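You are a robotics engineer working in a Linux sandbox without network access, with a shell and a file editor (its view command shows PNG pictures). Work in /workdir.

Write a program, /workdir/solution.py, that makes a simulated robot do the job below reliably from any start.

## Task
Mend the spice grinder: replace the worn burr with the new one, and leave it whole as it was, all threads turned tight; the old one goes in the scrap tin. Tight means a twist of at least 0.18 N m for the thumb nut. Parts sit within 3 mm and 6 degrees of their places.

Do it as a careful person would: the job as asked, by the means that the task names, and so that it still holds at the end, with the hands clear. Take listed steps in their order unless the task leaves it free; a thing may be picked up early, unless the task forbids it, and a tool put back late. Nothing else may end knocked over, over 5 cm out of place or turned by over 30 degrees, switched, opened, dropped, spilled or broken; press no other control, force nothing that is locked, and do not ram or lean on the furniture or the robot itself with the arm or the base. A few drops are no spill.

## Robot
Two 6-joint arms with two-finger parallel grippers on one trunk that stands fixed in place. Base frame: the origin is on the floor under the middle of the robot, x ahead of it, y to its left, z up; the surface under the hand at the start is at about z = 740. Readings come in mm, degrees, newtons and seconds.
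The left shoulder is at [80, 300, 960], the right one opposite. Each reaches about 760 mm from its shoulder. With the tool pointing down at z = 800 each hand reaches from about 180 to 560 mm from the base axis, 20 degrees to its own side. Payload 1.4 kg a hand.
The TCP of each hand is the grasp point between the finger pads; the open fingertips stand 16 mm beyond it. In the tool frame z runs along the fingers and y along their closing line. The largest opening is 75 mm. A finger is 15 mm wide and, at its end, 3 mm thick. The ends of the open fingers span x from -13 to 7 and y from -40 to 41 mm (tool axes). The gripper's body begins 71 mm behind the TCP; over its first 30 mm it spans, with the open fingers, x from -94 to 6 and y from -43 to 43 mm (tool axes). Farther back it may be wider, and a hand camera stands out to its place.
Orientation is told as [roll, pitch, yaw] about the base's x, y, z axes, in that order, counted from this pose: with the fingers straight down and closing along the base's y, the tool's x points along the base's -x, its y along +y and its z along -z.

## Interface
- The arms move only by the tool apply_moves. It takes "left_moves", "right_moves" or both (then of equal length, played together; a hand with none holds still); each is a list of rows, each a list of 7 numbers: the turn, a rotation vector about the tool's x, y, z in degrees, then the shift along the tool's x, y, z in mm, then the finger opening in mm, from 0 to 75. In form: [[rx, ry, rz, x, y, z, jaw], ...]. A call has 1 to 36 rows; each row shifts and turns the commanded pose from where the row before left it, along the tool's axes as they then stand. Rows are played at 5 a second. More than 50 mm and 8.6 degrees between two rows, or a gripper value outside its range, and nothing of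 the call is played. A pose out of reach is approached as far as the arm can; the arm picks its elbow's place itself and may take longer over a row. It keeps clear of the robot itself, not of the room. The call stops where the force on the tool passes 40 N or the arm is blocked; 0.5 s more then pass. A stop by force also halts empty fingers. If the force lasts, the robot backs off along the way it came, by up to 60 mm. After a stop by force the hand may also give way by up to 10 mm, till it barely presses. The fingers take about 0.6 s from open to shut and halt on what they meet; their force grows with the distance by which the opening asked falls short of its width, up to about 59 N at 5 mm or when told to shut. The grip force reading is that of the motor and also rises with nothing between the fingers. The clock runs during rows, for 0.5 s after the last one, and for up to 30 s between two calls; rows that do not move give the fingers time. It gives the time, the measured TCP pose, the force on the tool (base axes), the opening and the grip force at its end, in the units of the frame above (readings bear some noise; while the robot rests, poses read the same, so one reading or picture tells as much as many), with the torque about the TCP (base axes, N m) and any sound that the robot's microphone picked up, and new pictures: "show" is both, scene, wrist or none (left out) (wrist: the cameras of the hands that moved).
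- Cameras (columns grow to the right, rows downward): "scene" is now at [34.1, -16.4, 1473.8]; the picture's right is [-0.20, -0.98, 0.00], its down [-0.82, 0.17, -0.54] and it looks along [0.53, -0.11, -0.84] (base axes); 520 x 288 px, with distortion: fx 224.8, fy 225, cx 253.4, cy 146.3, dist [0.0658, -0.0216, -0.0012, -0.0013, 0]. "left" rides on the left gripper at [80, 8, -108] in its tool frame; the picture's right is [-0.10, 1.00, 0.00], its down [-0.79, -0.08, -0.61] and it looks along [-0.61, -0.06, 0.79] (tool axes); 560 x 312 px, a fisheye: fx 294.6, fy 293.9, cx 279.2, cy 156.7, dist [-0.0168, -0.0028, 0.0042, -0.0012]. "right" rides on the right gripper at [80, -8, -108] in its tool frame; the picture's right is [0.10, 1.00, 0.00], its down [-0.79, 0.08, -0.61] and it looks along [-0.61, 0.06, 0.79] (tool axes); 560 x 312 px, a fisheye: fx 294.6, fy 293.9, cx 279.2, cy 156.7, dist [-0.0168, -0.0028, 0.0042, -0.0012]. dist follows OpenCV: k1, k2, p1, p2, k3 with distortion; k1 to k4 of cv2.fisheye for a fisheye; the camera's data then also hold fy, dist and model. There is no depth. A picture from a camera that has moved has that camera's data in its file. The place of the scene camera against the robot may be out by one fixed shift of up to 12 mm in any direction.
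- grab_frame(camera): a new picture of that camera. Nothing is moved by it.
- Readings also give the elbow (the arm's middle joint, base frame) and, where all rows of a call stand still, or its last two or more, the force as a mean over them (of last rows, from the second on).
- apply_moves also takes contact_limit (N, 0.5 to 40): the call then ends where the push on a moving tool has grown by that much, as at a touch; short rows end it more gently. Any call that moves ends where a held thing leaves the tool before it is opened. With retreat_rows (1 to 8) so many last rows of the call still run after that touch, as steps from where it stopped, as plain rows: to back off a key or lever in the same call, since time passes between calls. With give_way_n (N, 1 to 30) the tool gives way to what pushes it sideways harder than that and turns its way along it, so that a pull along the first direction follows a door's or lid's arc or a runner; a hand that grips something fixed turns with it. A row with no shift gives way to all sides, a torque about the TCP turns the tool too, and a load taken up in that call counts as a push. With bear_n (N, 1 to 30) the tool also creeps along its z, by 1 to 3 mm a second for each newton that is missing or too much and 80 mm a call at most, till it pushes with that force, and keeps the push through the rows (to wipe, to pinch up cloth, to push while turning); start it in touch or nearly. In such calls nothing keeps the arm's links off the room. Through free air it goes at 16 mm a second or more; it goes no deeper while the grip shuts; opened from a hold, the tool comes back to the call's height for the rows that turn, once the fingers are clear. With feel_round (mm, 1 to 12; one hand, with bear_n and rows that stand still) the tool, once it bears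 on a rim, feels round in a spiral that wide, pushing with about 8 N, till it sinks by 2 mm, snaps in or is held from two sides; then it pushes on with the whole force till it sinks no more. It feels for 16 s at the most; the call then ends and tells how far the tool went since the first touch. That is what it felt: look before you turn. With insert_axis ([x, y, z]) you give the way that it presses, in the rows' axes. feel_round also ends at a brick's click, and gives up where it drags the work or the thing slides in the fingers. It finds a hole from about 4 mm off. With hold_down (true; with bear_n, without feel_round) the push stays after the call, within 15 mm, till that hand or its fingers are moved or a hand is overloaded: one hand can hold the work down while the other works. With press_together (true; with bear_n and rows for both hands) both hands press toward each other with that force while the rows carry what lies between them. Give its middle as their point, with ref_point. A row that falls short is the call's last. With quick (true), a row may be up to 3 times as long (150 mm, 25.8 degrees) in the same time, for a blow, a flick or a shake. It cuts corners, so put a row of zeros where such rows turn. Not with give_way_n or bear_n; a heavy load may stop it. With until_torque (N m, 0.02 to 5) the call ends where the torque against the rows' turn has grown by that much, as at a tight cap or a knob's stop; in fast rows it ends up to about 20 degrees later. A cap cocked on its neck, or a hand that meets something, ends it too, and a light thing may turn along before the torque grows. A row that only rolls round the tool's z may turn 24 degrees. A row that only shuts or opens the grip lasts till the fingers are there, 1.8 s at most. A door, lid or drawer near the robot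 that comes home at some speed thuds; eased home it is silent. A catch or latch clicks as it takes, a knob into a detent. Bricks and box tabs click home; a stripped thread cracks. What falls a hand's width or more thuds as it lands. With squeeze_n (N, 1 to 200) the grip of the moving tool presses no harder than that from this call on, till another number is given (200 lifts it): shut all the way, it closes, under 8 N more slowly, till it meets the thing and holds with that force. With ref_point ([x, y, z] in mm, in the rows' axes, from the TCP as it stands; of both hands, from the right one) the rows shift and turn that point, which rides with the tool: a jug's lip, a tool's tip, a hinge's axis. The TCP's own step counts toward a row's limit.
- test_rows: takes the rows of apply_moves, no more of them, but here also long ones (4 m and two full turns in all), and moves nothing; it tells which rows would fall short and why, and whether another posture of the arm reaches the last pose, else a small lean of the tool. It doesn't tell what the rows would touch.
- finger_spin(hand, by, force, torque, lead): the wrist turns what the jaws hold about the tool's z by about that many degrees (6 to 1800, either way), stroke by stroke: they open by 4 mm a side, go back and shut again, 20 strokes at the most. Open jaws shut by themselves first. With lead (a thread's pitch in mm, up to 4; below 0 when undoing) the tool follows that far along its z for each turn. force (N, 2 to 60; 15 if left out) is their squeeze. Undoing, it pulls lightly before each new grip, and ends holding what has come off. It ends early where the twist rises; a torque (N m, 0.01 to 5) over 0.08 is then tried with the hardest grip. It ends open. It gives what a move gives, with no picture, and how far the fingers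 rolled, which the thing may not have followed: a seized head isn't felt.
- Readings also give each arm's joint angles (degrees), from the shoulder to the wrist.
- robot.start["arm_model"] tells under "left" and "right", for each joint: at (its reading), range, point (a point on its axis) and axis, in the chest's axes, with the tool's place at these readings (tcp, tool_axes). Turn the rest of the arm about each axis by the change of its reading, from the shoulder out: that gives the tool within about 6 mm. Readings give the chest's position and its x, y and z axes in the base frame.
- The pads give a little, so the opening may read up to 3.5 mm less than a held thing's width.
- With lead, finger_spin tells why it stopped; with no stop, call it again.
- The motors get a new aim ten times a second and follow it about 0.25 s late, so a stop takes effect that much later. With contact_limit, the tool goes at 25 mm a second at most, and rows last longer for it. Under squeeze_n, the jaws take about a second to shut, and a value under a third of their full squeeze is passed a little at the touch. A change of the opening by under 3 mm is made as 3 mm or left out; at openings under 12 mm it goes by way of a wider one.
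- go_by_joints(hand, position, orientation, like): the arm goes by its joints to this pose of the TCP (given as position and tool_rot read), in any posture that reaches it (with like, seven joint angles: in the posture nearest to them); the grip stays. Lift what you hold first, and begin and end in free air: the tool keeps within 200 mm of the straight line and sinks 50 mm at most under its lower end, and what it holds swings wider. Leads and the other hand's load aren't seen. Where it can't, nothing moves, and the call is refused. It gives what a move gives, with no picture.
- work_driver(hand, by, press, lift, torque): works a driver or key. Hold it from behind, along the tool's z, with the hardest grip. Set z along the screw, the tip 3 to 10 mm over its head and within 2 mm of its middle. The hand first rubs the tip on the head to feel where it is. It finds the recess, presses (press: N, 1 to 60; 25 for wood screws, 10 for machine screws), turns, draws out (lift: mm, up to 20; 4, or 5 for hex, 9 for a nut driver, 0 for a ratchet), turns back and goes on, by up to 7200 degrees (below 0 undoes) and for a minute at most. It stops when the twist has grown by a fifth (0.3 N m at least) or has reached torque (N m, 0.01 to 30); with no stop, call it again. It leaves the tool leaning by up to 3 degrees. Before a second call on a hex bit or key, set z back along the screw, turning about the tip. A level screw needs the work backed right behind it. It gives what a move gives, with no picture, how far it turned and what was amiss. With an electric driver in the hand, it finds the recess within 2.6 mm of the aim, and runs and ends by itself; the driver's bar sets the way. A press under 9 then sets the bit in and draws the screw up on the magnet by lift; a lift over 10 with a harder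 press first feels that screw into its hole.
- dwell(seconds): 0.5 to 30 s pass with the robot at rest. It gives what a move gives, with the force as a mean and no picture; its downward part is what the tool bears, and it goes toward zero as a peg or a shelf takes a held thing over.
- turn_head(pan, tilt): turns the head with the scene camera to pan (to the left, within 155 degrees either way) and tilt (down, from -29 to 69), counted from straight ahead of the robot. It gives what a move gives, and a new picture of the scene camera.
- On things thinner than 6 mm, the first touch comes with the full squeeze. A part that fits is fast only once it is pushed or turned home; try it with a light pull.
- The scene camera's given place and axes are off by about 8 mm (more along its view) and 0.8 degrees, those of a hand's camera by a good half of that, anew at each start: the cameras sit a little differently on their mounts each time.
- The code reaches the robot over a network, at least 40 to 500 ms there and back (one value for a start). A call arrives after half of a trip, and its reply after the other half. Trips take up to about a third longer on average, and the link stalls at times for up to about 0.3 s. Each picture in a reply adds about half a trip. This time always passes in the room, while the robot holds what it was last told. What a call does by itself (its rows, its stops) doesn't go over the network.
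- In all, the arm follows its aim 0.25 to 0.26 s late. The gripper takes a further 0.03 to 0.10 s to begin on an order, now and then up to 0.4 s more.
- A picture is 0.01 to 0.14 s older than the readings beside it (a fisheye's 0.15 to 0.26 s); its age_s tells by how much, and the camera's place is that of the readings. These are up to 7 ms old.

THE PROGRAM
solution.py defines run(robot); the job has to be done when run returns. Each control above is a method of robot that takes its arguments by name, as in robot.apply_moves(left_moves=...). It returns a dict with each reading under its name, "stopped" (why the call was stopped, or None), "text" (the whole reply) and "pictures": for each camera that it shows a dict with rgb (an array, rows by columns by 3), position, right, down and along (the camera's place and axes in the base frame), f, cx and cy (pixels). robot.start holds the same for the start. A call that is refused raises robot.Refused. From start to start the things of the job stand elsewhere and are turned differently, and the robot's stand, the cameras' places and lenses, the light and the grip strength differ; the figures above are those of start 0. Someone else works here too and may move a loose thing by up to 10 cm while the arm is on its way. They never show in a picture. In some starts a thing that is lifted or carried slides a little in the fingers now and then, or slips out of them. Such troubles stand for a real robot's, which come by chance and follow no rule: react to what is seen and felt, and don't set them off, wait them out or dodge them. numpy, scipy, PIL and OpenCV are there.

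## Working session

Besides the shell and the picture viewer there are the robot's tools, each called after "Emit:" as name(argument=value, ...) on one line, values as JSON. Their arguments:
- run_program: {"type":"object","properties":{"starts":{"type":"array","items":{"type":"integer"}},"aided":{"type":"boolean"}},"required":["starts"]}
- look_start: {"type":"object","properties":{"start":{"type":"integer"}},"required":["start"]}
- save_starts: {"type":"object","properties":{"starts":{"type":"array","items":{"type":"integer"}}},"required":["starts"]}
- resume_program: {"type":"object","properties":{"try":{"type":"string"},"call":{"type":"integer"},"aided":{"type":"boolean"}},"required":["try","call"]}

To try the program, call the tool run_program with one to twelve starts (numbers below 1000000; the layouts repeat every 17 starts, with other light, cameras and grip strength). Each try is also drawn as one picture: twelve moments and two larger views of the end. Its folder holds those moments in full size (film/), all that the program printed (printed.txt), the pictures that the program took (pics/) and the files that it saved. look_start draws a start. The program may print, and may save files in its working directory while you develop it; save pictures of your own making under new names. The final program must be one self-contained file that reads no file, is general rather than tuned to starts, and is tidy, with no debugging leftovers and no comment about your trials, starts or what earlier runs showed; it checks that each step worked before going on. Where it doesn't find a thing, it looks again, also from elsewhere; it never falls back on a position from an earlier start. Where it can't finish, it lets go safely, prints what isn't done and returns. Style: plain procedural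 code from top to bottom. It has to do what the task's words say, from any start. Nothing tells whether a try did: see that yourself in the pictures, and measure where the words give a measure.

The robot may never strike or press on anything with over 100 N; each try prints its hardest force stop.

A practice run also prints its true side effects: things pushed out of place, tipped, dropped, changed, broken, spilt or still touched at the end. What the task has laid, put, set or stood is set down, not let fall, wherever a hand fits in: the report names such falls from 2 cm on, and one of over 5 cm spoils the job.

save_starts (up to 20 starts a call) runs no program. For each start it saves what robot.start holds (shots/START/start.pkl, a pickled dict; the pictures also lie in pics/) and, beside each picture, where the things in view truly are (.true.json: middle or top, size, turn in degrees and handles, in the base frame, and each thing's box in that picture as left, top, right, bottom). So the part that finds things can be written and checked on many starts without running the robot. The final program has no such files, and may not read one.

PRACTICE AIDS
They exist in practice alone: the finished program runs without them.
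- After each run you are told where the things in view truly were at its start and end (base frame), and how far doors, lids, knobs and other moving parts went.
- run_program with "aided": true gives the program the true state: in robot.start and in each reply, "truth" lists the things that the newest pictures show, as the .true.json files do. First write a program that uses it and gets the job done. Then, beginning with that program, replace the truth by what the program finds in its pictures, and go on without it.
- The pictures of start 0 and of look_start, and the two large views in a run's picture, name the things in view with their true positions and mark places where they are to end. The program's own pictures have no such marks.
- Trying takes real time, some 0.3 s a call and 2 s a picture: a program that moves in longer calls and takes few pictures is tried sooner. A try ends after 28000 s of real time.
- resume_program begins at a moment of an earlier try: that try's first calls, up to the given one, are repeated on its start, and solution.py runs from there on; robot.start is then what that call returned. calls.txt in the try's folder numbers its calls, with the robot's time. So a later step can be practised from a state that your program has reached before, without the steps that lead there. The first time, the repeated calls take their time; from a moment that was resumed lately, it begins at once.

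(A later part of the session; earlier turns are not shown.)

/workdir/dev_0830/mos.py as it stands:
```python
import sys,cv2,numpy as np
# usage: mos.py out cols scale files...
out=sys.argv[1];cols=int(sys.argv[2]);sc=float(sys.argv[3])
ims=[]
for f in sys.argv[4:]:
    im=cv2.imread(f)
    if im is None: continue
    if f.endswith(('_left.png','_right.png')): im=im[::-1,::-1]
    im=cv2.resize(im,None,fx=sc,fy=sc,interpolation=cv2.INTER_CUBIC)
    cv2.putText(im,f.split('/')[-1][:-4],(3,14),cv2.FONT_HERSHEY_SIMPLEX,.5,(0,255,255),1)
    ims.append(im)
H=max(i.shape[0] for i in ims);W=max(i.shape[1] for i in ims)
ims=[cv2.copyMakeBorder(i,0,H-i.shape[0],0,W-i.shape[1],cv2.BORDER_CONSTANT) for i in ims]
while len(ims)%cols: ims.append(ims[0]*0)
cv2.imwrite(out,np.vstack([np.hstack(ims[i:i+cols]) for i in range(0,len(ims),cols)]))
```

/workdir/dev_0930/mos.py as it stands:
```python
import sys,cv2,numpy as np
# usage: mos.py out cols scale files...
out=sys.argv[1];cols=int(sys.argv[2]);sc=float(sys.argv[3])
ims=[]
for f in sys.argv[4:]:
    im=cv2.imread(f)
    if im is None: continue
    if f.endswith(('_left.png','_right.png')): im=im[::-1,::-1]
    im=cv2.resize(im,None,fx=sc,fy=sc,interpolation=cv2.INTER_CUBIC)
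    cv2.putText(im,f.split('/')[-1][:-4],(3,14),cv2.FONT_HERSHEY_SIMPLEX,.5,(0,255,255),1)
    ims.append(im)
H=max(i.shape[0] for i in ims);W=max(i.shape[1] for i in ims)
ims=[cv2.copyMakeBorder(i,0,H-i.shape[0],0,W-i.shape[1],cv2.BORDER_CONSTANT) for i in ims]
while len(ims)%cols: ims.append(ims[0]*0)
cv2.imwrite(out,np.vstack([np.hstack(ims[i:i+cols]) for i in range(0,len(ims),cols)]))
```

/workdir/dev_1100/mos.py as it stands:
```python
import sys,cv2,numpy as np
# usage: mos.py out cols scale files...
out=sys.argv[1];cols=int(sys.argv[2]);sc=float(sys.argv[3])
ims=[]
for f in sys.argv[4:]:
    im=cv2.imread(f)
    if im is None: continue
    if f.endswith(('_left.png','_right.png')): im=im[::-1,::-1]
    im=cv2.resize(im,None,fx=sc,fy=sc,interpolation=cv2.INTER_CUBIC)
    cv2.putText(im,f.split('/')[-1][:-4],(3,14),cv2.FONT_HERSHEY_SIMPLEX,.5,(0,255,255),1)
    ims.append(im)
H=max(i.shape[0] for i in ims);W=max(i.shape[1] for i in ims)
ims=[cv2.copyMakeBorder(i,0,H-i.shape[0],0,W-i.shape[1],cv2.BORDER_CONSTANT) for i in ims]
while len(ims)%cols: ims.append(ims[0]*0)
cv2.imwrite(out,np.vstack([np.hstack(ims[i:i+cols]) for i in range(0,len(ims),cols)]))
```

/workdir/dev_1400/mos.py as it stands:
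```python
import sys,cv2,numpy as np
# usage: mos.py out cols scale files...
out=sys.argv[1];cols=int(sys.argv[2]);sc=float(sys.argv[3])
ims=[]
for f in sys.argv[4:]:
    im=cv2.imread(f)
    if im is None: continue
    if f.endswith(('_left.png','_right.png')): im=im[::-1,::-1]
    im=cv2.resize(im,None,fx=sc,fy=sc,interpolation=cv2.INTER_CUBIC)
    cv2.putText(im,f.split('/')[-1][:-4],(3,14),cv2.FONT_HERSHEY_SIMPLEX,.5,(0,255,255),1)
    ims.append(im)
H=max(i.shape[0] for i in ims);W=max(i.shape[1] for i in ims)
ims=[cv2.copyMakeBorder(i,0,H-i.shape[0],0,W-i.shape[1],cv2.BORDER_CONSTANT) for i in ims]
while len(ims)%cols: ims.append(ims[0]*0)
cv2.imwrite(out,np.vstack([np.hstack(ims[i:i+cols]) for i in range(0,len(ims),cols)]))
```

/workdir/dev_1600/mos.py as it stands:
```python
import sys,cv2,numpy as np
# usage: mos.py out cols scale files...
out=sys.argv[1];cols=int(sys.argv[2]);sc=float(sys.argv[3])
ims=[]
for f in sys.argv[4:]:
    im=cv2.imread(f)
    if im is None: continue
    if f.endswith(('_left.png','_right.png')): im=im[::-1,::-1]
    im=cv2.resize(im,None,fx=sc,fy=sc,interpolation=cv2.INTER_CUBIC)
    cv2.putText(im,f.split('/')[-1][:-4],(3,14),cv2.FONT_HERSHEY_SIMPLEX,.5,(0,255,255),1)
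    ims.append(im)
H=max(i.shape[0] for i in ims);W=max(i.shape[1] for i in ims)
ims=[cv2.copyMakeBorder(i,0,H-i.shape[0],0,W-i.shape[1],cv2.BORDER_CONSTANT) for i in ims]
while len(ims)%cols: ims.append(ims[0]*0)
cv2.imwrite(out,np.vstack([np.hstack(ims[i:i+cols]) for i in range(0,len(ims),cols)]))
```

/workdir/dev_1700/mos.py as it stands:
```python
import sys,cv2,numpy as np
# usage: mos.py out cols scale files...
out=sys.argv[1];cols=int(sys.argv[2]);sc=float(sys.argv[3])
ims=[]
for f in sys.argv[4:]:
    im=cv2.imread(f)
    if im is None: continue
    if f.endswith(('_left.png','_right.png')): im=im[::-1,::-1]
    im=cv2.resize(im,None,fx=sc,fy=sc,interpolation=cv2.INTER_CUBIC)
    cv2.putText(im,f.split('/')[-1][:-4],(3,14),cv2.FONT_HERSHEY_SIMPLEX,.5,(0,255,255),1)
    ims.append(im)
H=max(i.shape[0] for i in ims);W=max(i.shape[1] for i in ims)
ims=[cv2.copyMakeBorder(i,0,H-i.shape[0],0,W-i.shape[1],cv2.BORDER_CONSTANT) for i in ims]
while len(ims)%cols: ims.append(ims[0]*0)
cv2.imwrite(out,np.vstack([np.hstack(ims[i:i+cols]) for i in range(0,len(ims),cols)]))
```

View /tmp/m94.png

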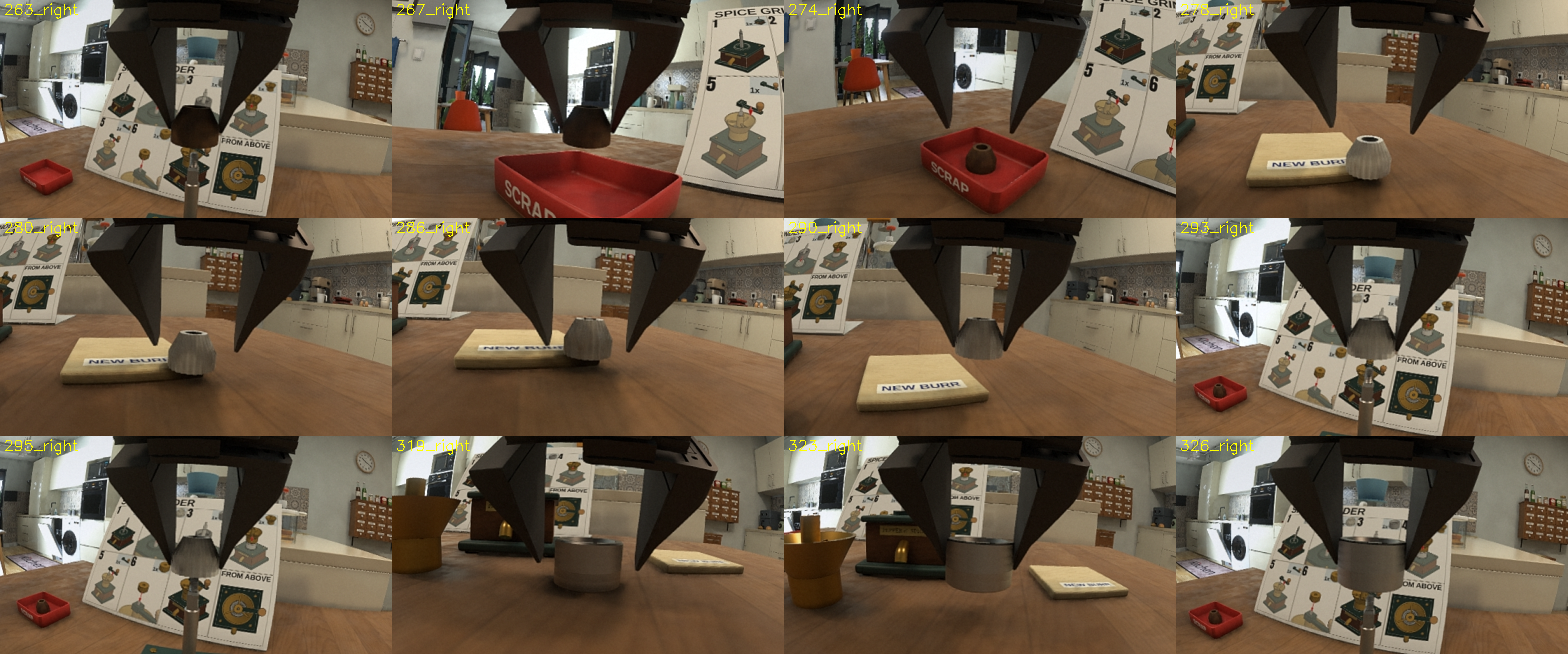

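```bash
cd /workdir; P=runs/023_start94/pics; python3 dev/mos.py /tmp/m94.png 3 0.9 $(for n in 306 308 310 329 337 339; do echo $P/${n}_right.png; done)
```

```text
(no output)
```

View /tmp/m94.png

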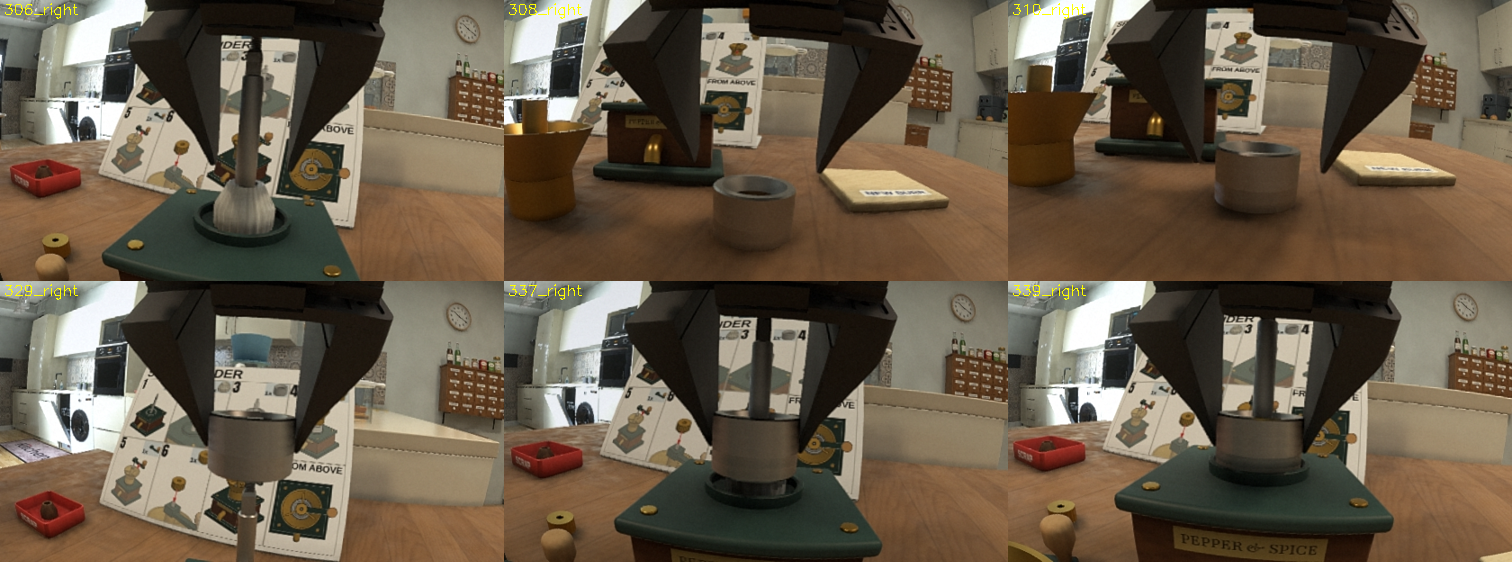

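```bash
cd /workdir; wc -l dev/{vis,arm,parts,find,way,see,hand,job}.py; cat dev/job.py
```

```text
  280 dev/vis.py
  186 dev/arm.py
  109 dev/parts.py
  134 dev/find.py
  135 dev/way.py
  319 dev/see.py
  303 dev/hand.py
  423 dev/job.py
 1889 total
from hand import *

THREAD_PITCH = 1.0
THREAD_END = 5.5
TIGHT = 0.24


def swing(arm, tool, axis, angle, rise=0.0, **options):
    """Swings the hand from that pose round an upright axis, rising that much on the way. Gives the pose at the end."""
    poses = [moved(tool, k * np.array([0, 0, rise, 0, 0, angle]), axis) for k in np.linspace(0, 1, int(abs(angle) / 7.5) + 2)[1:]]
    follow(arm, poses, **options)
    return poses[-1]


def nut_pose(place, yaw):
    return pad_at(apply(place, HOLDS["nut"][0][0]), LEAN["nut"], yaw)


def stroke_range(arm, bench):
    """The two directions between which the hand can swing round the nut."""
    seat = seat_pose(bench.grinder, "nut")
    toward = bearing(arm, seat[:3, 3])
    ends = [max(a for a in range(0, 86, 5) if a == 0 or reachable(arm, raised(nut_pose(seat, toward + way * a), 28), 8))
            for way in (-1, 1)]
    return toward - ends[0], toward + ends[1]


def reach_nut(arm, bench, yaw):
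    """Brings the open fingers round the nut. Gives its height over its seat."""
    arm.jaw = 47
    travel(arm, bench, raised(nut_pose(seat_pose(bench.grinder, "nut"), yaw), 30))
    seat, off = see_on_shaft(arm, bench, "nut", 3)
    move(arm, raised(nut_pose(seat, yaw), off[2] + 8))
    move(arm, raised(nut_pose(seat, yaw), off[2]))
    return off[2]


def grip_nut(arm, bench, yaw, height, squeeze):
    """Looks at the nut between the open fingers and grips it. Gives its pose and its height over its seat."""
    seat, off = see_on_shaft(arm, bench, "nut", height)
    place = raised(seat, off[2])
    settle(arm, nut_pose(place, yaw), 1.2)
    close_on(arm, "nut", place, HOLDS["nut"][0][1], squeeze)
    return place, off[2]


def comes_off(arm, bench, tool, height):
    """Pulls lightly at the nut, and lifts it off if it follows."""
    for lift in (8, 15):
        move(arm, raised(tool, lift), 2, free=False)
        if see_on_shaft(arm, bench, "nut", height + 4)[1][2] > height + 4:
            bench.fitted.remove("nut")
            move(arm, raised(tool, 24), 4, free=False)
            check_held(arm)
            return True
    move(arm, raised(tool, 3), 3, rest=1, free=False)
    return False


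def unscrew(arm, bench):
    """Turns the nut up its thread, stroke by stroke, and with a light pull near the end, until it comes away."""
    first, last = stroke_range(arm, bench)
    height, heights, rise = reach_nut(arm, bench, first), [], THREAD_PITCH * (last - first) / 360
    while len(heights) * rise < 10:
        place, height = grip_nut(arm, bench, first, height, SQUEEZE)
        height += rise
        heights.append(height)
        pull = 4 if height > THREAD_END or (len(heights) > 3 and height < heights[-4] + rise) else 0
        tool = raised(swing(arm, nut_pose(place, first), place[:3, 3], last - first, rise + pull, rest=1, free=False), -pull)
        dbg.state(arm, "undo %d" % len(heights))
        if pull and comes_off(arm, bench, tool, height):
            return
        let_go(arm)
        swing(arm, tool, place[:3, 3], first - last, rest=4)
    raise Trouble("the nut does not come off")


def get_hold(arm, bench, name):
    """Sees to it that the part is in the fingers."""
    if arm.held is None and name == "nut" and name in bench.fitted:
        unscrew(arm, bench)
    elif arm.held is None:
        take(arm, bench, name)


def pouring_way(arm, bench):
    """Poses that turn the held hopper from upright to mouth down, low over a clear place of the table."""
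    spots = [p for cost, p in sorted(parking_spots(arm, bench, "new burr"), key=lambda spot: -spot[1][0])]
    for steepest, margin, side, p in product((-78, -66, -54), (14, 6), (-90, -105, -75, 90, 105, 75), spots):
        way = [lowered(arm, tool_at(p, pitch, bearing(arm, p) + side), TABLE + margin + 1) for pitch in range(steepest, 31, 12)]
        if all(promising(arm, T, 6) for T in way + [raised(way[-1], 25)]) and is_free(arm, bench, way, margin):
            log("  pouring", way[0][:3, 3], steepest, margin, side)
            return way[::-1]
    raise Trouble("there is no room to empty the hopper")


def pour_out_nut(arm, bench):
    """Tips the held hopper out with a shake, and sets it down away from where the nut has gone."""
    way = pouring_way(arm, bench)
    travel(arm, bench, raised(way[0], 25))
    for poses, size in (([T for A, B in zip(way, way[1:]) for T in line(A, B, 12, 4)], 7), ([raised(T, 25) for T in way[::-1]], 14)):
        shake = [frame(turn("z", angle) @ [size, 0, size / 2 * (-1) ** k]) @ poses[-1] for k, angle in enumerate(range(0, 2640, 165))]
        follow(arm, [T for T in poses + shake + poses[-1:] if reachable(arm, T, 3)], 6, False)
    bench.places["nut"], bench.nut_in_hopper = frame([*way[-1][:2, 3], TABLE]), False
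    bench.pourings += 1
    bench.lost.append("nut")
    set_down(arm, bench, "nut")
    forget(bench, "nut")
    find_lost(arm, bench)
    if bench.nut_in_hopper:
        raise Trouble("the nut stays in the hopper")


def park(arm, bench, name):
    """Takes a part off the shaft and sets it on the table."""
    if name == "nut" and bench.nut_in_hopper:
        return
    get_hold(arm, bench, name)
    if name == "hopper" and bench.nut_in_hopper:
        pour_out_nut(arm, bench)
    else:
        set_down(arm, bench)


def tin_pose(arm, bench):
    """The tool's pose that has the held part inside the tin, as low over its floor as the arm reaches."""
    tin, options = bench.places["tin"], []
    own, others = apply(arm.grip, part_skin(arm.held)), things(bench, ["tin"])
    walls = [(SHAPE["tin"][1:], tin)]
    for pitch in range(30, 67, 3):
        for short in (0, 8, 14, 20, 26):
            tool = facing(arm, tin[:3, 3], pitch, 0, 7 + short, 0)
            tool = lowered(arm, tool, TABLE + 4.5)
            if reachable(arm, tool, 3):
                drop, stretch = apply(tool, own)[:, 2].min() - TABLE, max(38 - readings_for(arm, tool)[2], 0)
                options.append((drop + 0.2 * short + 0.2 * abs(pitch - lean_of(arm.grip)) + 0.8 * stretch, pitch, short, tool))
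    for cost, pitch, short, tool in sorted(options, key=lambda option: option[0]):
        poses = [raised(tool, z) for z in (0, 15, 45)]
        if (all(reachable(arm, T, 3) for T in poses) and room(hand_points(arm), poses[2], others) > 8
                and all(clearance(apply(T, np.vstack([own, hand_skin(round(arm.span + 10))])), walls + others) > 3 for T in poses)):
            log("  tin", pitch, short, "drop %.1f" % (apply(tool, own)[:, 2].min() - TABLE - 4), tool[:3, 3], "elbow", readings_for(arm, tool)[2])
            return tool
    raise Trouble("the tin is out of reach", "tin")


def see_tin(arm, bench):
    """Looks at the tin from before it, and gives that view."""
    stances = [(pitch, 0, back, 80) for back in (70, 110, 150, 200) for pitch in (25, 35)]
    views = look_from(arm, bench, [facing(arm, bench.places["tin"][:3, 3], *stance) for stance in stances])
    if not views:
        raise Trouble("the tin is out of sight", "tin")
    bench.places["tin"] = on_table(see_part(bench, "tin", views[0], 0.4))
    return views[0]


def scrap(arm, bench, name):
    """Lays a part on the floor of the tin."""
    if in_tin(bench, name):
        return
    get_hold(arm, bench, name)
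    see_tin(arm, bench)
    travel(arm, bench, raised(tin_pose(arm, bench), 45))
    bench.places["tin"] = on_table(see_part(bench, "tin", check_held(arm), 0.3))
    laid = release(arm, bench, tin_pose(arm, bench), 10)
    bench.places[name], fit = recognise(bench, name, [see_tin(arm, bench)], middle(name, laid))
    if fit < 0.25 or not in_tin(bench, name):
        raise Trouble("the %s does not show in the tin" % name, name)


def fitting_pose(arm, bench):
    """The held part's pose in its seat as the hand can bring it there, or None if the grip does not suit."""
    name, seat = arm.held, seat_pose(bench.grinder, arm.held)
    if not suits(name, lean_of(arm.grip)) or abs(arm.grip[1, 2]) > 0.2 or np.linalg.norm(apply(inv(arm.grip), PAD)[:2]) > 9:
        return None
    side = wrapped(yaw_of(seat @ inv(arm.grip)) - bearing(arm, seat[:3, 3]))
    as_it_was = [angle for angle in ((0, 120, 240) if name == "hopper" else (0,)) if name == "crank" or abs(wrapped(side + angle)) < 62]
    for angle in as_it_was + [other - side for other in (0, -25, 25, -50, 50) if name != "crank"]:
        place = seat @ frame(R=turn("z", angle))
        if all(reachable(arm, raised(place @ inv(arm.grip), z), 3) for z in (0, SHAFT_TOP + 17 - SEAT[name])):
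            return place
    return None


def entry_height(name):
    """How high over its seat a part is brought onto the shaft's axis: with the shaft's tip just short of its bore."""
    return SHAFT_TOP + 3 - SEAT[name] - 30 * (name == "hopper")


def shown_seat(arm, bench, seat):
    """The held part's seat as it shows from here."""
    tip = apply(see_grinder(arm, bench, check_held(arm)), [0, 0, SHAFT_TOP])
    return frame(tip - [0, 0, SHAFT_TOP - SEAT[arm.held]], seat[:3, :3])


def hover(arm, bench, seat):
    """Holds the part over the shaft, on its axis. Gives the seat as it shows from there."""
    above, tolerance = entry_height(arm.held), 0.9 if arm.held in ("crank", "nut") else 1.4
    travel(arm, bench, raised(seat @ inv(arm.grip), SHAFT_TOP + 17 - SEAT[arm.held]))
    move(arm, raised(seat @ inv(arm.grip), above + 7))
    for _ in range(5):
        seat = shown_seat(arm, bench, seat)
        miss = gap(tool_pose(arm) @ arm.grip, raised(seat, above))
        log("  hover", miss)
        if np.linalg.norm(miss[:2]) < tolerance and abs(miss[2]) < 2.5:
            break
        settle(arm, raised(seat @ inv(arm.grip), above), 0.7 * tolerance, arm.grip[:3, 3])
    return seat


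def sink(arm, bench, seat, end):
    """Lowers the held part straight down the shaft to that height over its seat. Gives the pose at which the tool presses it.

    Where the part is caught, it is eased and tried a little aside; where it binds on the shaft, it is also pushed harder.
    The arm bends at a light touch unseen by its readings, so the close fits are judged by sight."""
    name, top = arm.held, gap(tool_pose(arm) @ arm.grip, seat)[2]
    straight, playing, drift = raised(tool_pose(arm), -top), np.array([1, 1, 0, 0, 0, name == "crank"]), np.zeros(6)
    for height in np.linspace(top, end, int(max(top - end, 0) / 17) + 2)[1:]:
        by_sight, aside, push = name in ("ring", "crank", "nut") and height < 20, np.zeros(6), 0
        for k in range(1, 15):
            pressing = raised(moved(straight, drift + aside, seat[:3, 3]), height - 3)
            if push:
                move(arm, raised(pressing, -push), 3, rest=2, free=False)
            move(arm, pressing, 3, free=not (by_sight or push))
            miss = gap(tool_pose(arm) @ arm.grip, raised(seat, height))
            if by_sight or miss[2] > 2.3:
                shown = frame(seat_pose(see_grinder(arm, bench, check_held(arm)), name)[:3, 3], seat[:3, :3])
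                miss = gap(tool_pose(arm) @ arm.grip, raised(shown, height))
                if np.linalg.norm(miss[:2]) < 1 and SEAT[name] + height + miss[2] < SHAFT_TOP - 2:
                    push = min(push + 3, 12)
                else:
                    drift += 0.7 * playing * (aside - miss)
            log("  sink", k, round(height, 1), miss, force(arm), drift, push)
            if miss[2] < (0.5 + 0.06 * k if name == "nut" else 2.3):
                break
            aside = playing * [*(turn("z", 137.5 * k) @ [0.14 * k + 0.5 * (not by_sight), 0, 0]), 0, 0, 3 * (k % 3 - 1)]
            move(arm, raised(moved(straight, drift + aside, seat[:3, 3]), height + miss[2] + 2.5), 2, rest=1, free=False)
        else:
            raise Trouble("the %s does not go down the shaft" % name)
    return pressing


def start_thread(arm, bench, seat, tool):
    """Presses the nut on the end of the thread and turns it in, and makes sure that it has stayed down."""
    angle = stroke_range(arm, bench)[0] - yaw_of(tool)
    swing(arm, raised(tool, 1), seat[:3, 3], angle, free=False)
    seat = seat @ frame(R=turn("z", angle))
    if gap(tool_pose(arm) @ arm.grip, shown_seat(arm, bench, seat))[2] > THREAD_END + 0.6:
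        sink(arm, bench, seat, THREAD_END)


def put_on(arm, bench, name):
    """Puts a part into its seat on the shaft; the nut onto the end of its thread."""
    for _ in range(7):
        get_hold(arm, bench, name)
        seat = fitting_pose(arm, bench)
        if seat is not None:
            break
        set_down(arm, bench)
        find_lost(arm, bench)
    else:
        raise Trouble("the %s cannot be gripped the right way up" % name)
    seat = hover(arm, bench, seat)
    below = [(grinder_shape(bench), bench.grinder)]
    fingers = apply(frame(seat_pose(bench.grinder, name)[:3, 3], seat[:3, :3]) @ inv(arm.grip), hand_skin(round(arm.width)))
    end = THREAD_END if name == "nut" else next((z for z in range(9) if clearance(fingers + [0, 0, z], below) > 0), 9)
    tool = sink(arm, bench, seat, end)
    dbg.state(arm, "down")
    bench.fitted.append(name)
    if name == "nut":
        start_thread(arm, bench, seat, tool)
        dbg.state(arm, "started")
    let_go(arm, 7 if name == "new burr" else 14)
    move(arm, raised(tool_pose(arm), 28), 8)
    seat, off = see_on_shaft(arm, bench, name, end * (name == "nut"))
    dbg.state(arm, "fitted")
    if name != "nut" and off[2] > 2.5:
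        bench.fitted.remove(name)
        bench.places[name] = moved(seat, off, seat[:3, 3])
        raise Trouble("the %s is not down in its seat" % name)


def twist(arm, axis):
    """The torque that the hand feels about an upright axis."""
    lever = (tool_pose(arm)[:3, 3] - axis) / 1000
    return arm.reply[arm.hand + "_ft_torque"][2] + np.cross(lever, force(arm))[2]


def screw_on(arm, bench, name):
    """Runs the nut down its thread and turns it tight, in small steps once the twist rises above that of free turning."""
    detour = [(park, "crank"), (park, "hopper"), (put_on, "hopper"), (put_on, "crank")] * bench.nut_in_hopper
    if not all(persist(arm, bench, *step) for step in detour) or "crank" not in bench.fitted:
        raise Trouble("the nut could not be got out of the hopper")
    if name not in bench.fitted:
        put_on(arm, bench, name)
    last, first = stroke_range(arm, bench)
    height, heights, idle, squeeze = reach_nut(arm, bench, first), [], [], 28
    while len(heights) < 5 or height < heights[-5] - 0.5 or (height < 1 and squeeze < 55 and len(heights) < 40):
        place, height = grip_nut(arm, bench, first, height, squeeze)
        heights.append(height)
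        tool, left, net, firm = nut_pose(place, first), first - last, 0, 0
        while left > 3:
            step = min(left, 90 if height > 1.2 else 20 if net < 0.07 else 7)
            tool = swing(arm, tool, place[:3, 3], -step, -THREAD_PITCH * step / 360, rest=2, free=False)
            left -= step
            if height > 1.2:
                idle.append(twist(arm, place[:3, 3]))
            net = twist(arm, place[:3, 3]) - (np.median(idle) if idle else 0.1)
            firm = firm + 1 if net > TIGHT and height < 1.2 else 0
            dbg.state(arm, "screw %d left %d net %.2f" % (len(heights), left, net))
            if firm == 2 or (firm and net > TIGHT + 0.08):
                let_go(arm)
                move(arm, raised(tool, 35), 8)
                return
        squeeze += 8 * (net > 0.12 and left < 4 and height < 0.3)
        let_go(arm)
        swing(arm, tool, place[:3, 3], first - last, rest=4)
    if height > 1:
        unscrew(arm, bench)
    raise Trouble("the nut does not turn tight")


def straighten(arm, bench, name):
    """Turns the crank back by its knob where the nut has dragged it round within its play."""
    knob, width = HOLDS[name][-1]
    seat = seat_pose(bench.grinder, name)
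    grip = inv(pad_at(apply(seat, knob), 30, bearing(arm, apply(seat, knob)))) @ seat
    arm.jaw = 50
    travel(arm, bench, raised(seat @ inv(grip), 25))
    seat, off = see_on_shaft(arm, bench, name)
    if abs(off[5]) < 2.5:
        return
    place = seat @ frame(R=turn("z", off[5]))
    move(arm, raised(place @ inv(grip), 6))
    settle(arm, place @ inv(grip), 1.2)
    close_on(arm, name, place, width, 15)
    tool, pulled = tool_pose(arm), 0
    while abs(off[5]) > 1.5 and pulled < 20:
        tool, pulled = swing(arm, tool, seat[:3, 3], -np.clip(off[5], -4, 4), free=False), pulled + min(abs(off[5]), 4)
        seat, off = see_on_shaft(arm, bench, name)
        dbg.state(arm, "pulled %.0f" % pulled)
    move(arm, tool_pose(arm), rest=1, free=False)
    let_go(arm, 22)
    move(arm, raised(tool_pose(arm), 35), 8)
    if abs(see_on_shaft(arm, bench, name)[1][5]) > 4:
        raise Trouble("the crank stays askew")


def rest_pose(arm):
    """A pose high over the table; for the left hand one that is out of the right arm's way."""
    angle = bearing(arm, tool_pose(arm)[:3, 3]) if arm.hand == "right" else 30
    return tool_at(polar(arm, 300, angle, 1010), 15, angle)


def rise(arm, bench, name):
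    """Goes straight up from the start, clear of all that may stand on the table, and then to the pose of rest."""
    start = tool_pose(arm)
    poses = [start]
    for z in np.arange(start[2, 3] + 20, 1010, 20):
        leaning = [tool_at([*start[:2, 3], z], pitch, yaw_of(start)) for pitch in range(0, 60, 3)]
        poses += [T for T in leaning if reachable(arm, T, 3)][:1]
    follow(arm, poses[1:] + by_joints(arm, poses[-1], rest_pose(arm)), 4)


def get_ready(arm, bench, name):
    rise(arm, bench, name)
    find_camera_mount(arm)
    bench.lost = ["grinder", "tin", "board", "new burr"]


def persist(arm, bench, step, name):
    """Does a step. After a mishap it backs off, looks for what has gone astray and tries again."""
    for attempt in range(7):
        try:
            if attempt:
                back_off(arm, bench)
            find_lost(arm, bench)
            step(arm, bench, name)
            return True
        except Trouble as trouble:
            print("%s: %s" % (name, trouble.args[0]))
            log("TROUBLE", arm.reply["t"], trouble.args)
            for thing in trouble.args[1:]:
                forget(bench, thing)
        except (arm.robot.Refused, ArithmeticError, LookupError, TypeError, ValueError, cv2.error) as error:
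            print("%s: %r" % (name, error))
            dbg.error()
    return False


STEPS = [(get_ready, "camera", "set up the hand's camera"),
         (park, "nut", "unscrew the nut"), (park, "crank", "take off the crank"),
         (park, "hopper", "take off the hopper"), (park, "ring", "take off the ring"),
         (scrap, "worn burr", "put the worn burr in the tin"), (put_on, "new burr", "fit the new burr"),
         (put_on, "ring", "fit the ring"), (put_on, "hopper", "fit the hopper"), (put_on, "crank", "fit the crank"),
         (screw_on, "nut", "turn the nut tight"), (straighten, "crank", "set the crank straight")]


def withdraw(arm, bench, name):
    """Sets down what is still held, and draws the hand back."""
    if arm.held:
        set_down(arm, bench)
    arm.jaw = 75
    travel(arm, bench, rest_pose(arm))


def run(robot):
    robot = dbg.Counting(robot)
    arm = new_arm(robot, "right")
    bench = SimpleNamespace(grinder=None, fitted=["worn burr", "ring", "hopper", "crank", "nut"], places={}, lost=[],
                            nut_in_hopper=False, pourings=0)
    persist(new_arm(robot, "left"), bench, rise, "left hand")
    work(arm, bench, list(STEPS))


def work(arm, bench, steps):
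    while steps:
        dbg.step("%02d %s" % (len(STEPS) - len(steps), steps[0][1]), arm, bench)
        if not persist(arm, bench, *steps[0][:2]):
            break
        steps.pop(0)
    bench.lost = []
    persist(arm, bench, withdraw, "hand")
    print("Not done: " + "; ".join(step[2] for step in steps) if steps else "The grinder is mended.")
```

```bash
cd /workdir; cat dev/hand.py
```

```text
from see import *
from itertools import product

SQUEEZE = 35
PITCHES = np.array([-40, -32, -24, -16, -8, 0, 10, 20, 30, 38, 46])
# How far the fingers lean against a part's axis on the shaft, so that the shaft's tip stays clear of the palm.
LEAN = {"nut": 30, "crank": 30, "hopper": 30, "ring": 45, "worn burr": 45, "new burr": 45}
# Where a part can be gripped, the best first: a point in its own frame, and its width there.
BURR_HOLDS = [((0, 0, 11.5), 32), ((0, 0, 14.3), 32), ((0, 0, 7), 32)]
HOLDS = {"nut": [((0, 0, 10.6), 25), ((0, 0, 13), 25), ((0, 0, 8), 25)],
         "crank": [((0, 0, 14.4), 21.6), ((0, 0, 16), 21.6), ((0, 0, 4), 21.6), ((68.5, 0, 27), 22.5)],
         "hopper": [((0, 0, 62), 19), ((0, 0, 14), 53.7)],
         "ring": [((0, 0, 18), 45)], "worn burr": BURR_HOLDS, "new burr": BURR_HOLDS}
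# A round part on its side can also be gripped by its ends: its length, and how high over its axis.
END_HOLDS = {"nut": (17, 3), "ring": (29.8, 19), "worn burr": (23.7, 3), "new burr": (23.7, 3)}


def pad_at(p, pitch, yaw):
    """The tool's pose that has the middle of its pads at a point."""
    return tool_at(p, pitch, yaw) @ frame(-PAD)


def lean_of(grip):
    return np.degrees(np.arctan2(-grip[0, 2], -grip[2, 2]))


def suits(name, lean):
    """Whether a part that is held at this lean can go on the shaft."""
    return -6 < wrapped(lean - LEAN[name]) < 12


def holds(arm):
    return abs(arm.width - arm.span) < 3.5


def close_on(arm, name, place, width, squeeze=SQUEEZE):
    grip = inv(tool_pose(arm)) @ place
    arm.jaw, arm.span, arm.empty_bias = 0, width, arm.bias.copy()
    play(arm, [], 1, squeeze_n=squeeze)
    if not holds(arm):
        raise Trouble("the fingers missed the %s" % name, name)
    if abs(grip[1, 3]) < 6:
        grip[1, 3] = 0
    arm.held, arm.grip = name, grip


def let_go(arm, spare=14):
    """Opens the fingers by that much, or by less where their backs meet something that they would drag along."""
    arm.jaw, arm.held, arm.bias = min(75, arm.span + spare), None, arm.empty_bias
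    play(arm, [], 2)
    if arm.width < arm.jaw - 2:
        log("  fingers blocked", arm.width, arm.jaw)
        arm.jaw = max(arm.width - 4, arm.span + 4)
        play(arm, [], 2)


def check_held(arm):
    """Makes sure that the part is still in the fingers, and sees how it lies there."""
    if not holds(arm):
        raise Trouble("the %s has left the fingers" % arm.held)
    view = look(arm)
    see_grip(arm, view)
    return view


def forget(bench, name):
    """Marks a thing as one that has to be looked for."""
    for thing in ["board", name] if name == "new burr" else [name]:
        bench.places.pop(thing, None)
        bench.fitted = [part for part in bench.fitted if part != thing]
        bench.lost = [other for other in bench.lost if other != thing] + [thing]


def lift_height(bench, place):
    """How far a part has to go straight up to be clear of what it stands on or in."""
    x, y, z = place[:3, 3] - bench.grinder[:3, 3]
    return max(35, SHAFT_TOP + 12 - z) if np.hypot(x, y) < 25 else 35


def back_off(arm, bench):
    """Gets the hand up into free air after a mishap, with the part if it still holds one that is loose."""
    play(arm, [], 3)
    if arm.held and not holds(arm):
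        forget(bench, arm.held)
    if arm.jaw == 0 and (arm.held is None or arm.held in bench.lost + bench.fitted):
        let_go(arm, 22)
    lift = lift_height(bench, tool_pose(arm) @ arm.grip) if arm.held else 35
    follow(arm, way_out(arm, tool_pose(arm), min(tool_pose(arm)[2, 3] + lift, 1010), 800)[1:], free=False)
    if arm.held and "grinder" in bench.lost:
        set_down(arm, bench)


def hand_fits(arm, tool, opening, others, heights, margin):
    """Whether the hand can take this pose and those heights above it. The fingers may come nearer to things than the margin."""
    points, poses = hand_skin(opening), [raised(tool, z) for z in heights]
    fingers, body = points[points[:, 2] > -45], points[points[:, 2] <= -45]
    return (all(promising(arm, T, 4) for T in poses)
            and all(room(fingers, T, others) > 0.5 and room(body, T, others) > margin for T in poses))


def grip_stances(arm, bench, name, place):
    """The ways in which the hand can face a part that lies so: their cost, pitch, yaw and the holds that they allow."""
    toward, on_shaft, stances = bearing(arm, place[:3, 3]), lift_height(bench, place) > 35, []
    for yaw in heading(place[:3, 0]) + np.arange(0, 360, 90) if name == "crank" else toward + np.arange(-110, 111, 5):
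        ahead, skew, up = turn("z", -yaw) @ place[:3, 2]
        cost, tilt = 0.15 * abs(wrapped(yaw - toward)), np.degrees(np.arctan2(ahead, up))
        across, usable = np.sin(np.radians(heading(place[:3, 0]) - yaw)), abs(skew) < 0.14
        if name == "crank":
            cost, usable = cost + 30 * (across * crank_side(arm, bench) < 0.5), (abs(across) < 0.5) == (tilt_of(place) > 135)
        if usable:
            best = wrapped(LEAN[name] - tilt) + np.array([0, 5, 10, -4])
            for pitch in np.unique(np.clip(best if on_shaft else [*best, *PITCHES], PITCHES[0], PITCHES[-1])):
                misfit = abs(wrapped(pitch + tilt - LEAN[name])) + 20 * (not suits(name, pitch + tilt))
                stances.append((cost + 100 * abs(skew) + misfit, pitch, yaw, HOLDS[name]))
        elif name in END_HOLDS and abs(ahead) < 0.14 and abs(skew) > 0.85:
            length, over = END_HOLDS[name]
            stances += [(cost + 250 + abs(pitch - 20), pitch, yaw, [([0, 0, length / 2] + over * place[2, :3], length)]) for pitch in PITCHES]
    return stances


def choose_grip(arm, bench, name, place):
    """The handiest way to grip a part that lies so: its pose in the tool's frame, its width and the opening to come with.

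    Gives None where the hand has no room."""
    lift, others = lift_height(bench, place), things(bench, [name])
    if lift == 35 and clearance(apply(raised(place, 20), part_skin(name)), others) < -4:
        return None
    spares = (12,) if name in bench.fitted and "burr" in name else (22, 12)
    options = [(cost + 4 * rank + 3 * (spare < 22) - margin, pitch, yaw, hold, spare, margin)
               for cost, pitch, yaw, allowed in grip_stances(arm, bench, name, place) for rank, hold in enumerate(allowed)
               for spare in spares for margin in ((5,) if lift > 35 else (5, 16))]
    for cost, pitch, yaw, (point, width), spare, margin in sorted(options, key=lambda option: option[:3]):
        tool, opening = pad_at(apply(place, point), pitch, yaw), min(75, round(width + spare))
        if (hand_fits(arm, tool, opening, others, (0, 14, 28, lift), margin)
                and all(clearance(apply(raised(tool, z), hand_skin(opening)), [(SHAPE[name], place)]) > -3 for z in (0, 14))):
            log("  choose", name, "cost %.0f pitch %.0f side %.0f" % (cost, pitch, wrapped(yaw - bearing(arm, place[:3, 3]))), np.round(point), spare, margin, "lean %.0f" % lean_of(inv(tool) @ place))
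            return inv(tool) @ place, width, opening
    return None


def crank_side(arm, bench):
    """1 where the crank belongs to the left as the arm faces the grinder, -1 where to the right."""
    return np.sign(wrapped(yaw_of(bench.grinder) - bearing(arm, bench.grinder[:3, 3])))


def pose_of(bench, name):
    if name in bench.fitted:
        return seat_pose(bench.grinder, name)
    return upright(bench.places[name]) if tilt_of(bench.places[name]) < 7 else bench.places[name]


def see_place(arm, bench, name, least):
    if name in bench.fitted:
        return seat_pose(see_grinder(arm, bench, look(arm)), name)
    see_part(bench, name, look(arm), least)
    return pose_of(bench, name)


def in_tin(bench, name):
    return name in bench.places and (np.abs(apply(inv(bench.places["tin"]), middle(name, bench.places[name]))) < [46, 36, 45]).all()


def make_room(arm, bench, name):
    """Sets aside the loose part that is most in the way of this one."""
    place = pose_of(bench, name)
    near = {other: apart(T[:3, 3], place[:3, 3]) for other, T in bench.places.items() if other in SEAT and other != name}
    for other in sorted(near, key=near.get):
        without = SimpleNamespace(grinder=bench.grinder, fitted=bench.fitted, places=dict(bench.places))
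        del without.places[other]
        if choose_grip(arm, without, name, place) and choose_grip(arm, bench, other, pose_of(bench, other)):
            take(arm, bench, other)
            set_down(arm, bench, name)
            raise Trouble("the %s had to be set aside" % other, name)
    raise Trouble("the %s lies out of reach" % name, name)


def take(arm, bench, name):
    """Grips a part, wherever it is, and lifts it clear."""
    place = pose_of(bench, name)
    grip, width, arm.jaw = choose_grip(arm, bench, name, place) or make_room(arm, bench, name)
    travel(arm, bench, raised(place @ inv(grip), 28))
    for height, least in ((8, 0.5 if name == "crank" else 0.36), (0, 0.3)):
        place = see_place(arm, bench, name, least)
        move(arm, raised(place @ inv(grip), height))
    settle(arm, place @ inv(grip), 0.8)
    close_on(arm, name, place if name in bench.fitted else see_place(arm, bench, name, 0.25), width)
    dbg.state(arm, "gripped")
    bench.places.pop(name, None)
    bench.fitted = [part for part in bench.fitted if part != name]
    lift = lift_height(bench, place)
    for height in [*np.linspace(0, lift, int(lift / 36) + 2)[1:], lift]:
        move(arm, raised(place @ inv(grip), height), 6, rest=2)
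        log("  lift", gap(tool_pose(arm), raised(place @ inv(grip), height)))
        if gap(tool_pose(arm) @ arm.grip, place)[2] < height - 26:
            move(arm, place @ inv(grip), 6, free=False)
            raise Trouble("the %s does not come up" % name, name)
    check_held(arm)


def parking_spots(arm, bench, shunned):
    """Places on the table with their costs, the best well back from its edge and far from the shunned part."""
    spots, rightmost = [], bearing(arm, bench.places.get("board", bench.grinder)[:3, 3]) - 5
    for angle in np.arange(max(rightmost, -40), 58, 3):
        for radius in range(300, 510, 20):
            p = polar(arm, radius, angle, TABLE)
            away = p - bench.grinder[:3, 3]
            if p[0] > 330 and away[0] < 50 and np.linalg.norm(away) > 125:
                near = max(170 - apart(p, bench.places[shunned][:3, 3]), 0) if shunned in bench.places else 0
                spots.append((4 * (away[1] < 0) + 0.3 * near + 0.1 * max(400 - p[0], 0) - 0.05 * radius, p))
    return spots


def parking_stances(arm, bench):
    """Orientations of the tool, against the arm's bearing, with their costs and whether the held part stands at them.

    A crank that lay upside down is held across its arm, and is rolled over onto its side."""
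    lean, rolls, stances = lean_of(arm.grip) if abs(arm.grip[1, 2]) < 0.5 else 20, (0,), []
    if arm.held == "crank" and abs(arm.grip[1, 0]) < 0.5:
        lean, rolls = wrapped(lean + 180), (-50, 50)
    pitches = np.unique(np.clip([lean, lean - 8, lean + 8, *PITCHES], PITCHES[0], PITCHES[-1]))
    for side, pitch, roll in product((0, 30, -30, 60, -60, 85, -85, 108, -108), pitches, rolls):
        T = frame(R=turn("z", side) @ turn("x", roll)) @ tool_at((0, 0, 0), pitch, 0)
        stands = tilt_of(T @ arm.grip) < 25
        turned = wrapped(heading((T @ arm.grip)[:3, 0]) - 90 * crank_side(arm, bench)) * (arm.held == "crank")
        stances.append((4 * abs(lean - pitch) + 0.2 * abs(side) + abs(turned) * (1 if stands else 0.1), T, stands))
    return stances


def in_the_way(arm, bench, points):
    """Whether something with these points would stand where the hand needs room at the tin or the new burr."""
    for name in ({"new burr"} if in_tin(bench, "worn burr") else {"tin", "new burr"}) & set(bench.places):
        p = bench.places[name][:3, 3]
        ahead, aside, _ = ((points - p) @ turn("z", bearing(arm, p))).T
        if ((ahead > -220) & (ahead < 70) & (np.abs(aside) < 55)).any():
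            return True
    return False


def next_grip(arm, bench, tool, stands):
    """The tool's pose that will get a better grip of the held part once it has been let go at this pose."""
    place, pad = tool @ arm.grip, [*apply(tool, PAD)[:2], TABLE + 14]
    if not stands:
        toward = bearing(arm, place[:3, 3])
        return pad_at(pad, -26, toward + wrapped(2 * (heading(place[:3, 2]) - toward)) / 2)
    if arm.held == "crank":
        return pad_at(apply(place, HOLDS["crank"][0][0]), LEAN["crank"], heading(place[:3, 0]) - 90 * crank_side(arm, bench))
    return tool


def parking(arm, bench, shunned):
    """The tool's pose that puts the held part on a clear place of the table, as upright as the grip allows."""
    own, others = apply(arm.grip, part_skin(arm.held)), things(bench)
    hand, best, chosen = hand_skin(min(75, round(arm.span + 22))), np.inf, None

    def margin(points, T):
        if not all(promising(arm, raised(T, z), 7) for z in (0, 40)):
            return 0
        return min(45, *(clearance(apply(raised(T, z), points), others) for z in (0, 60)))

    options = product(parking_stances(arm, bench), parking_spots(arm, bench, shunned))
    for (cost, T, stands), (more, p) in sorted(options, key=lambda option: option[0][0] + option[1][0]):
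        if cost + more > best:
            break
        tool = frame(p - [0, 0, apply(T, np.vstack([own, hand]))[:, 2].min()], turn("z", bearing(arm, p))) @ T
        now = 0 if in_the_way(arm, bench, apply(tool, own)) else margin(np.vstack([own, hand]), tool)
        cost += more + 0.6 * (45 - now)
        if now > 10 and cost < best:
            cost += 300 * (margin(hand, next_grip(arm, bench, tool, stands)) <= 10)
            if cost < best:
                best, chosen = cost, tool
    if chosen is None:
        raise Trouble("there is no room on the table for the %s" % arm.held)
    log("  parking", chosen[:3, 3], "cost %.0f tilt %.0f side %.0f" % (best, tilt_of(chosen @ arm.grip), wrapped(yaw_of(chosen) - bearing(arm, chosen[:3, 3]))), "margin %.0f" % margin(np.vstack([own, hand]), chosen))
    return chosen


def lowered(arm, tool, level):
    """The pose at the height where the lowest point of the hand and its load is at that level."""
    return raised(tool, level - apply(tool, hand_points(arm))[:, 2].min())


def release(arm, bench, tool, spare):
    """Lowers the held part to this pose of the tool, lets go and draws the hand up. Gives the part's pose."""
    move(arm, raised(tool, 9))
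    settle(arm, raised(tool, 9), 2)
    move(arm, raised(tool, -2), 2.5, free=False)
    dbg.state(arm, "down")
    name, place = arm.held, tool_pose(arm) @ arm.grip
    bench.places[name] = upright(place) if tilt_of(place) < 15 else place
    let_go(arm, spare)
    move(arm, frame(30 * unit([0, 0, 1] - tool[2, 1] * tool[:3, 1])) @ tool, 8)
    return place


def set_down(arm, bench, shunned="new burr"):
    """Puts the held part on the table. One that may topple there is looked for anew."""
    name, tool = arm.held, parking(arm, bench, shunned)
    travel(arm, bench, raised(tool, 25))
    check_held(arm)
    if tilt_of(release(arm, bench, lowered(arm, tool, TABLE), 20)) < 15:
        see_part(bench, name, look(arm), 0.36)
    else:
        forget(bench, name)
```

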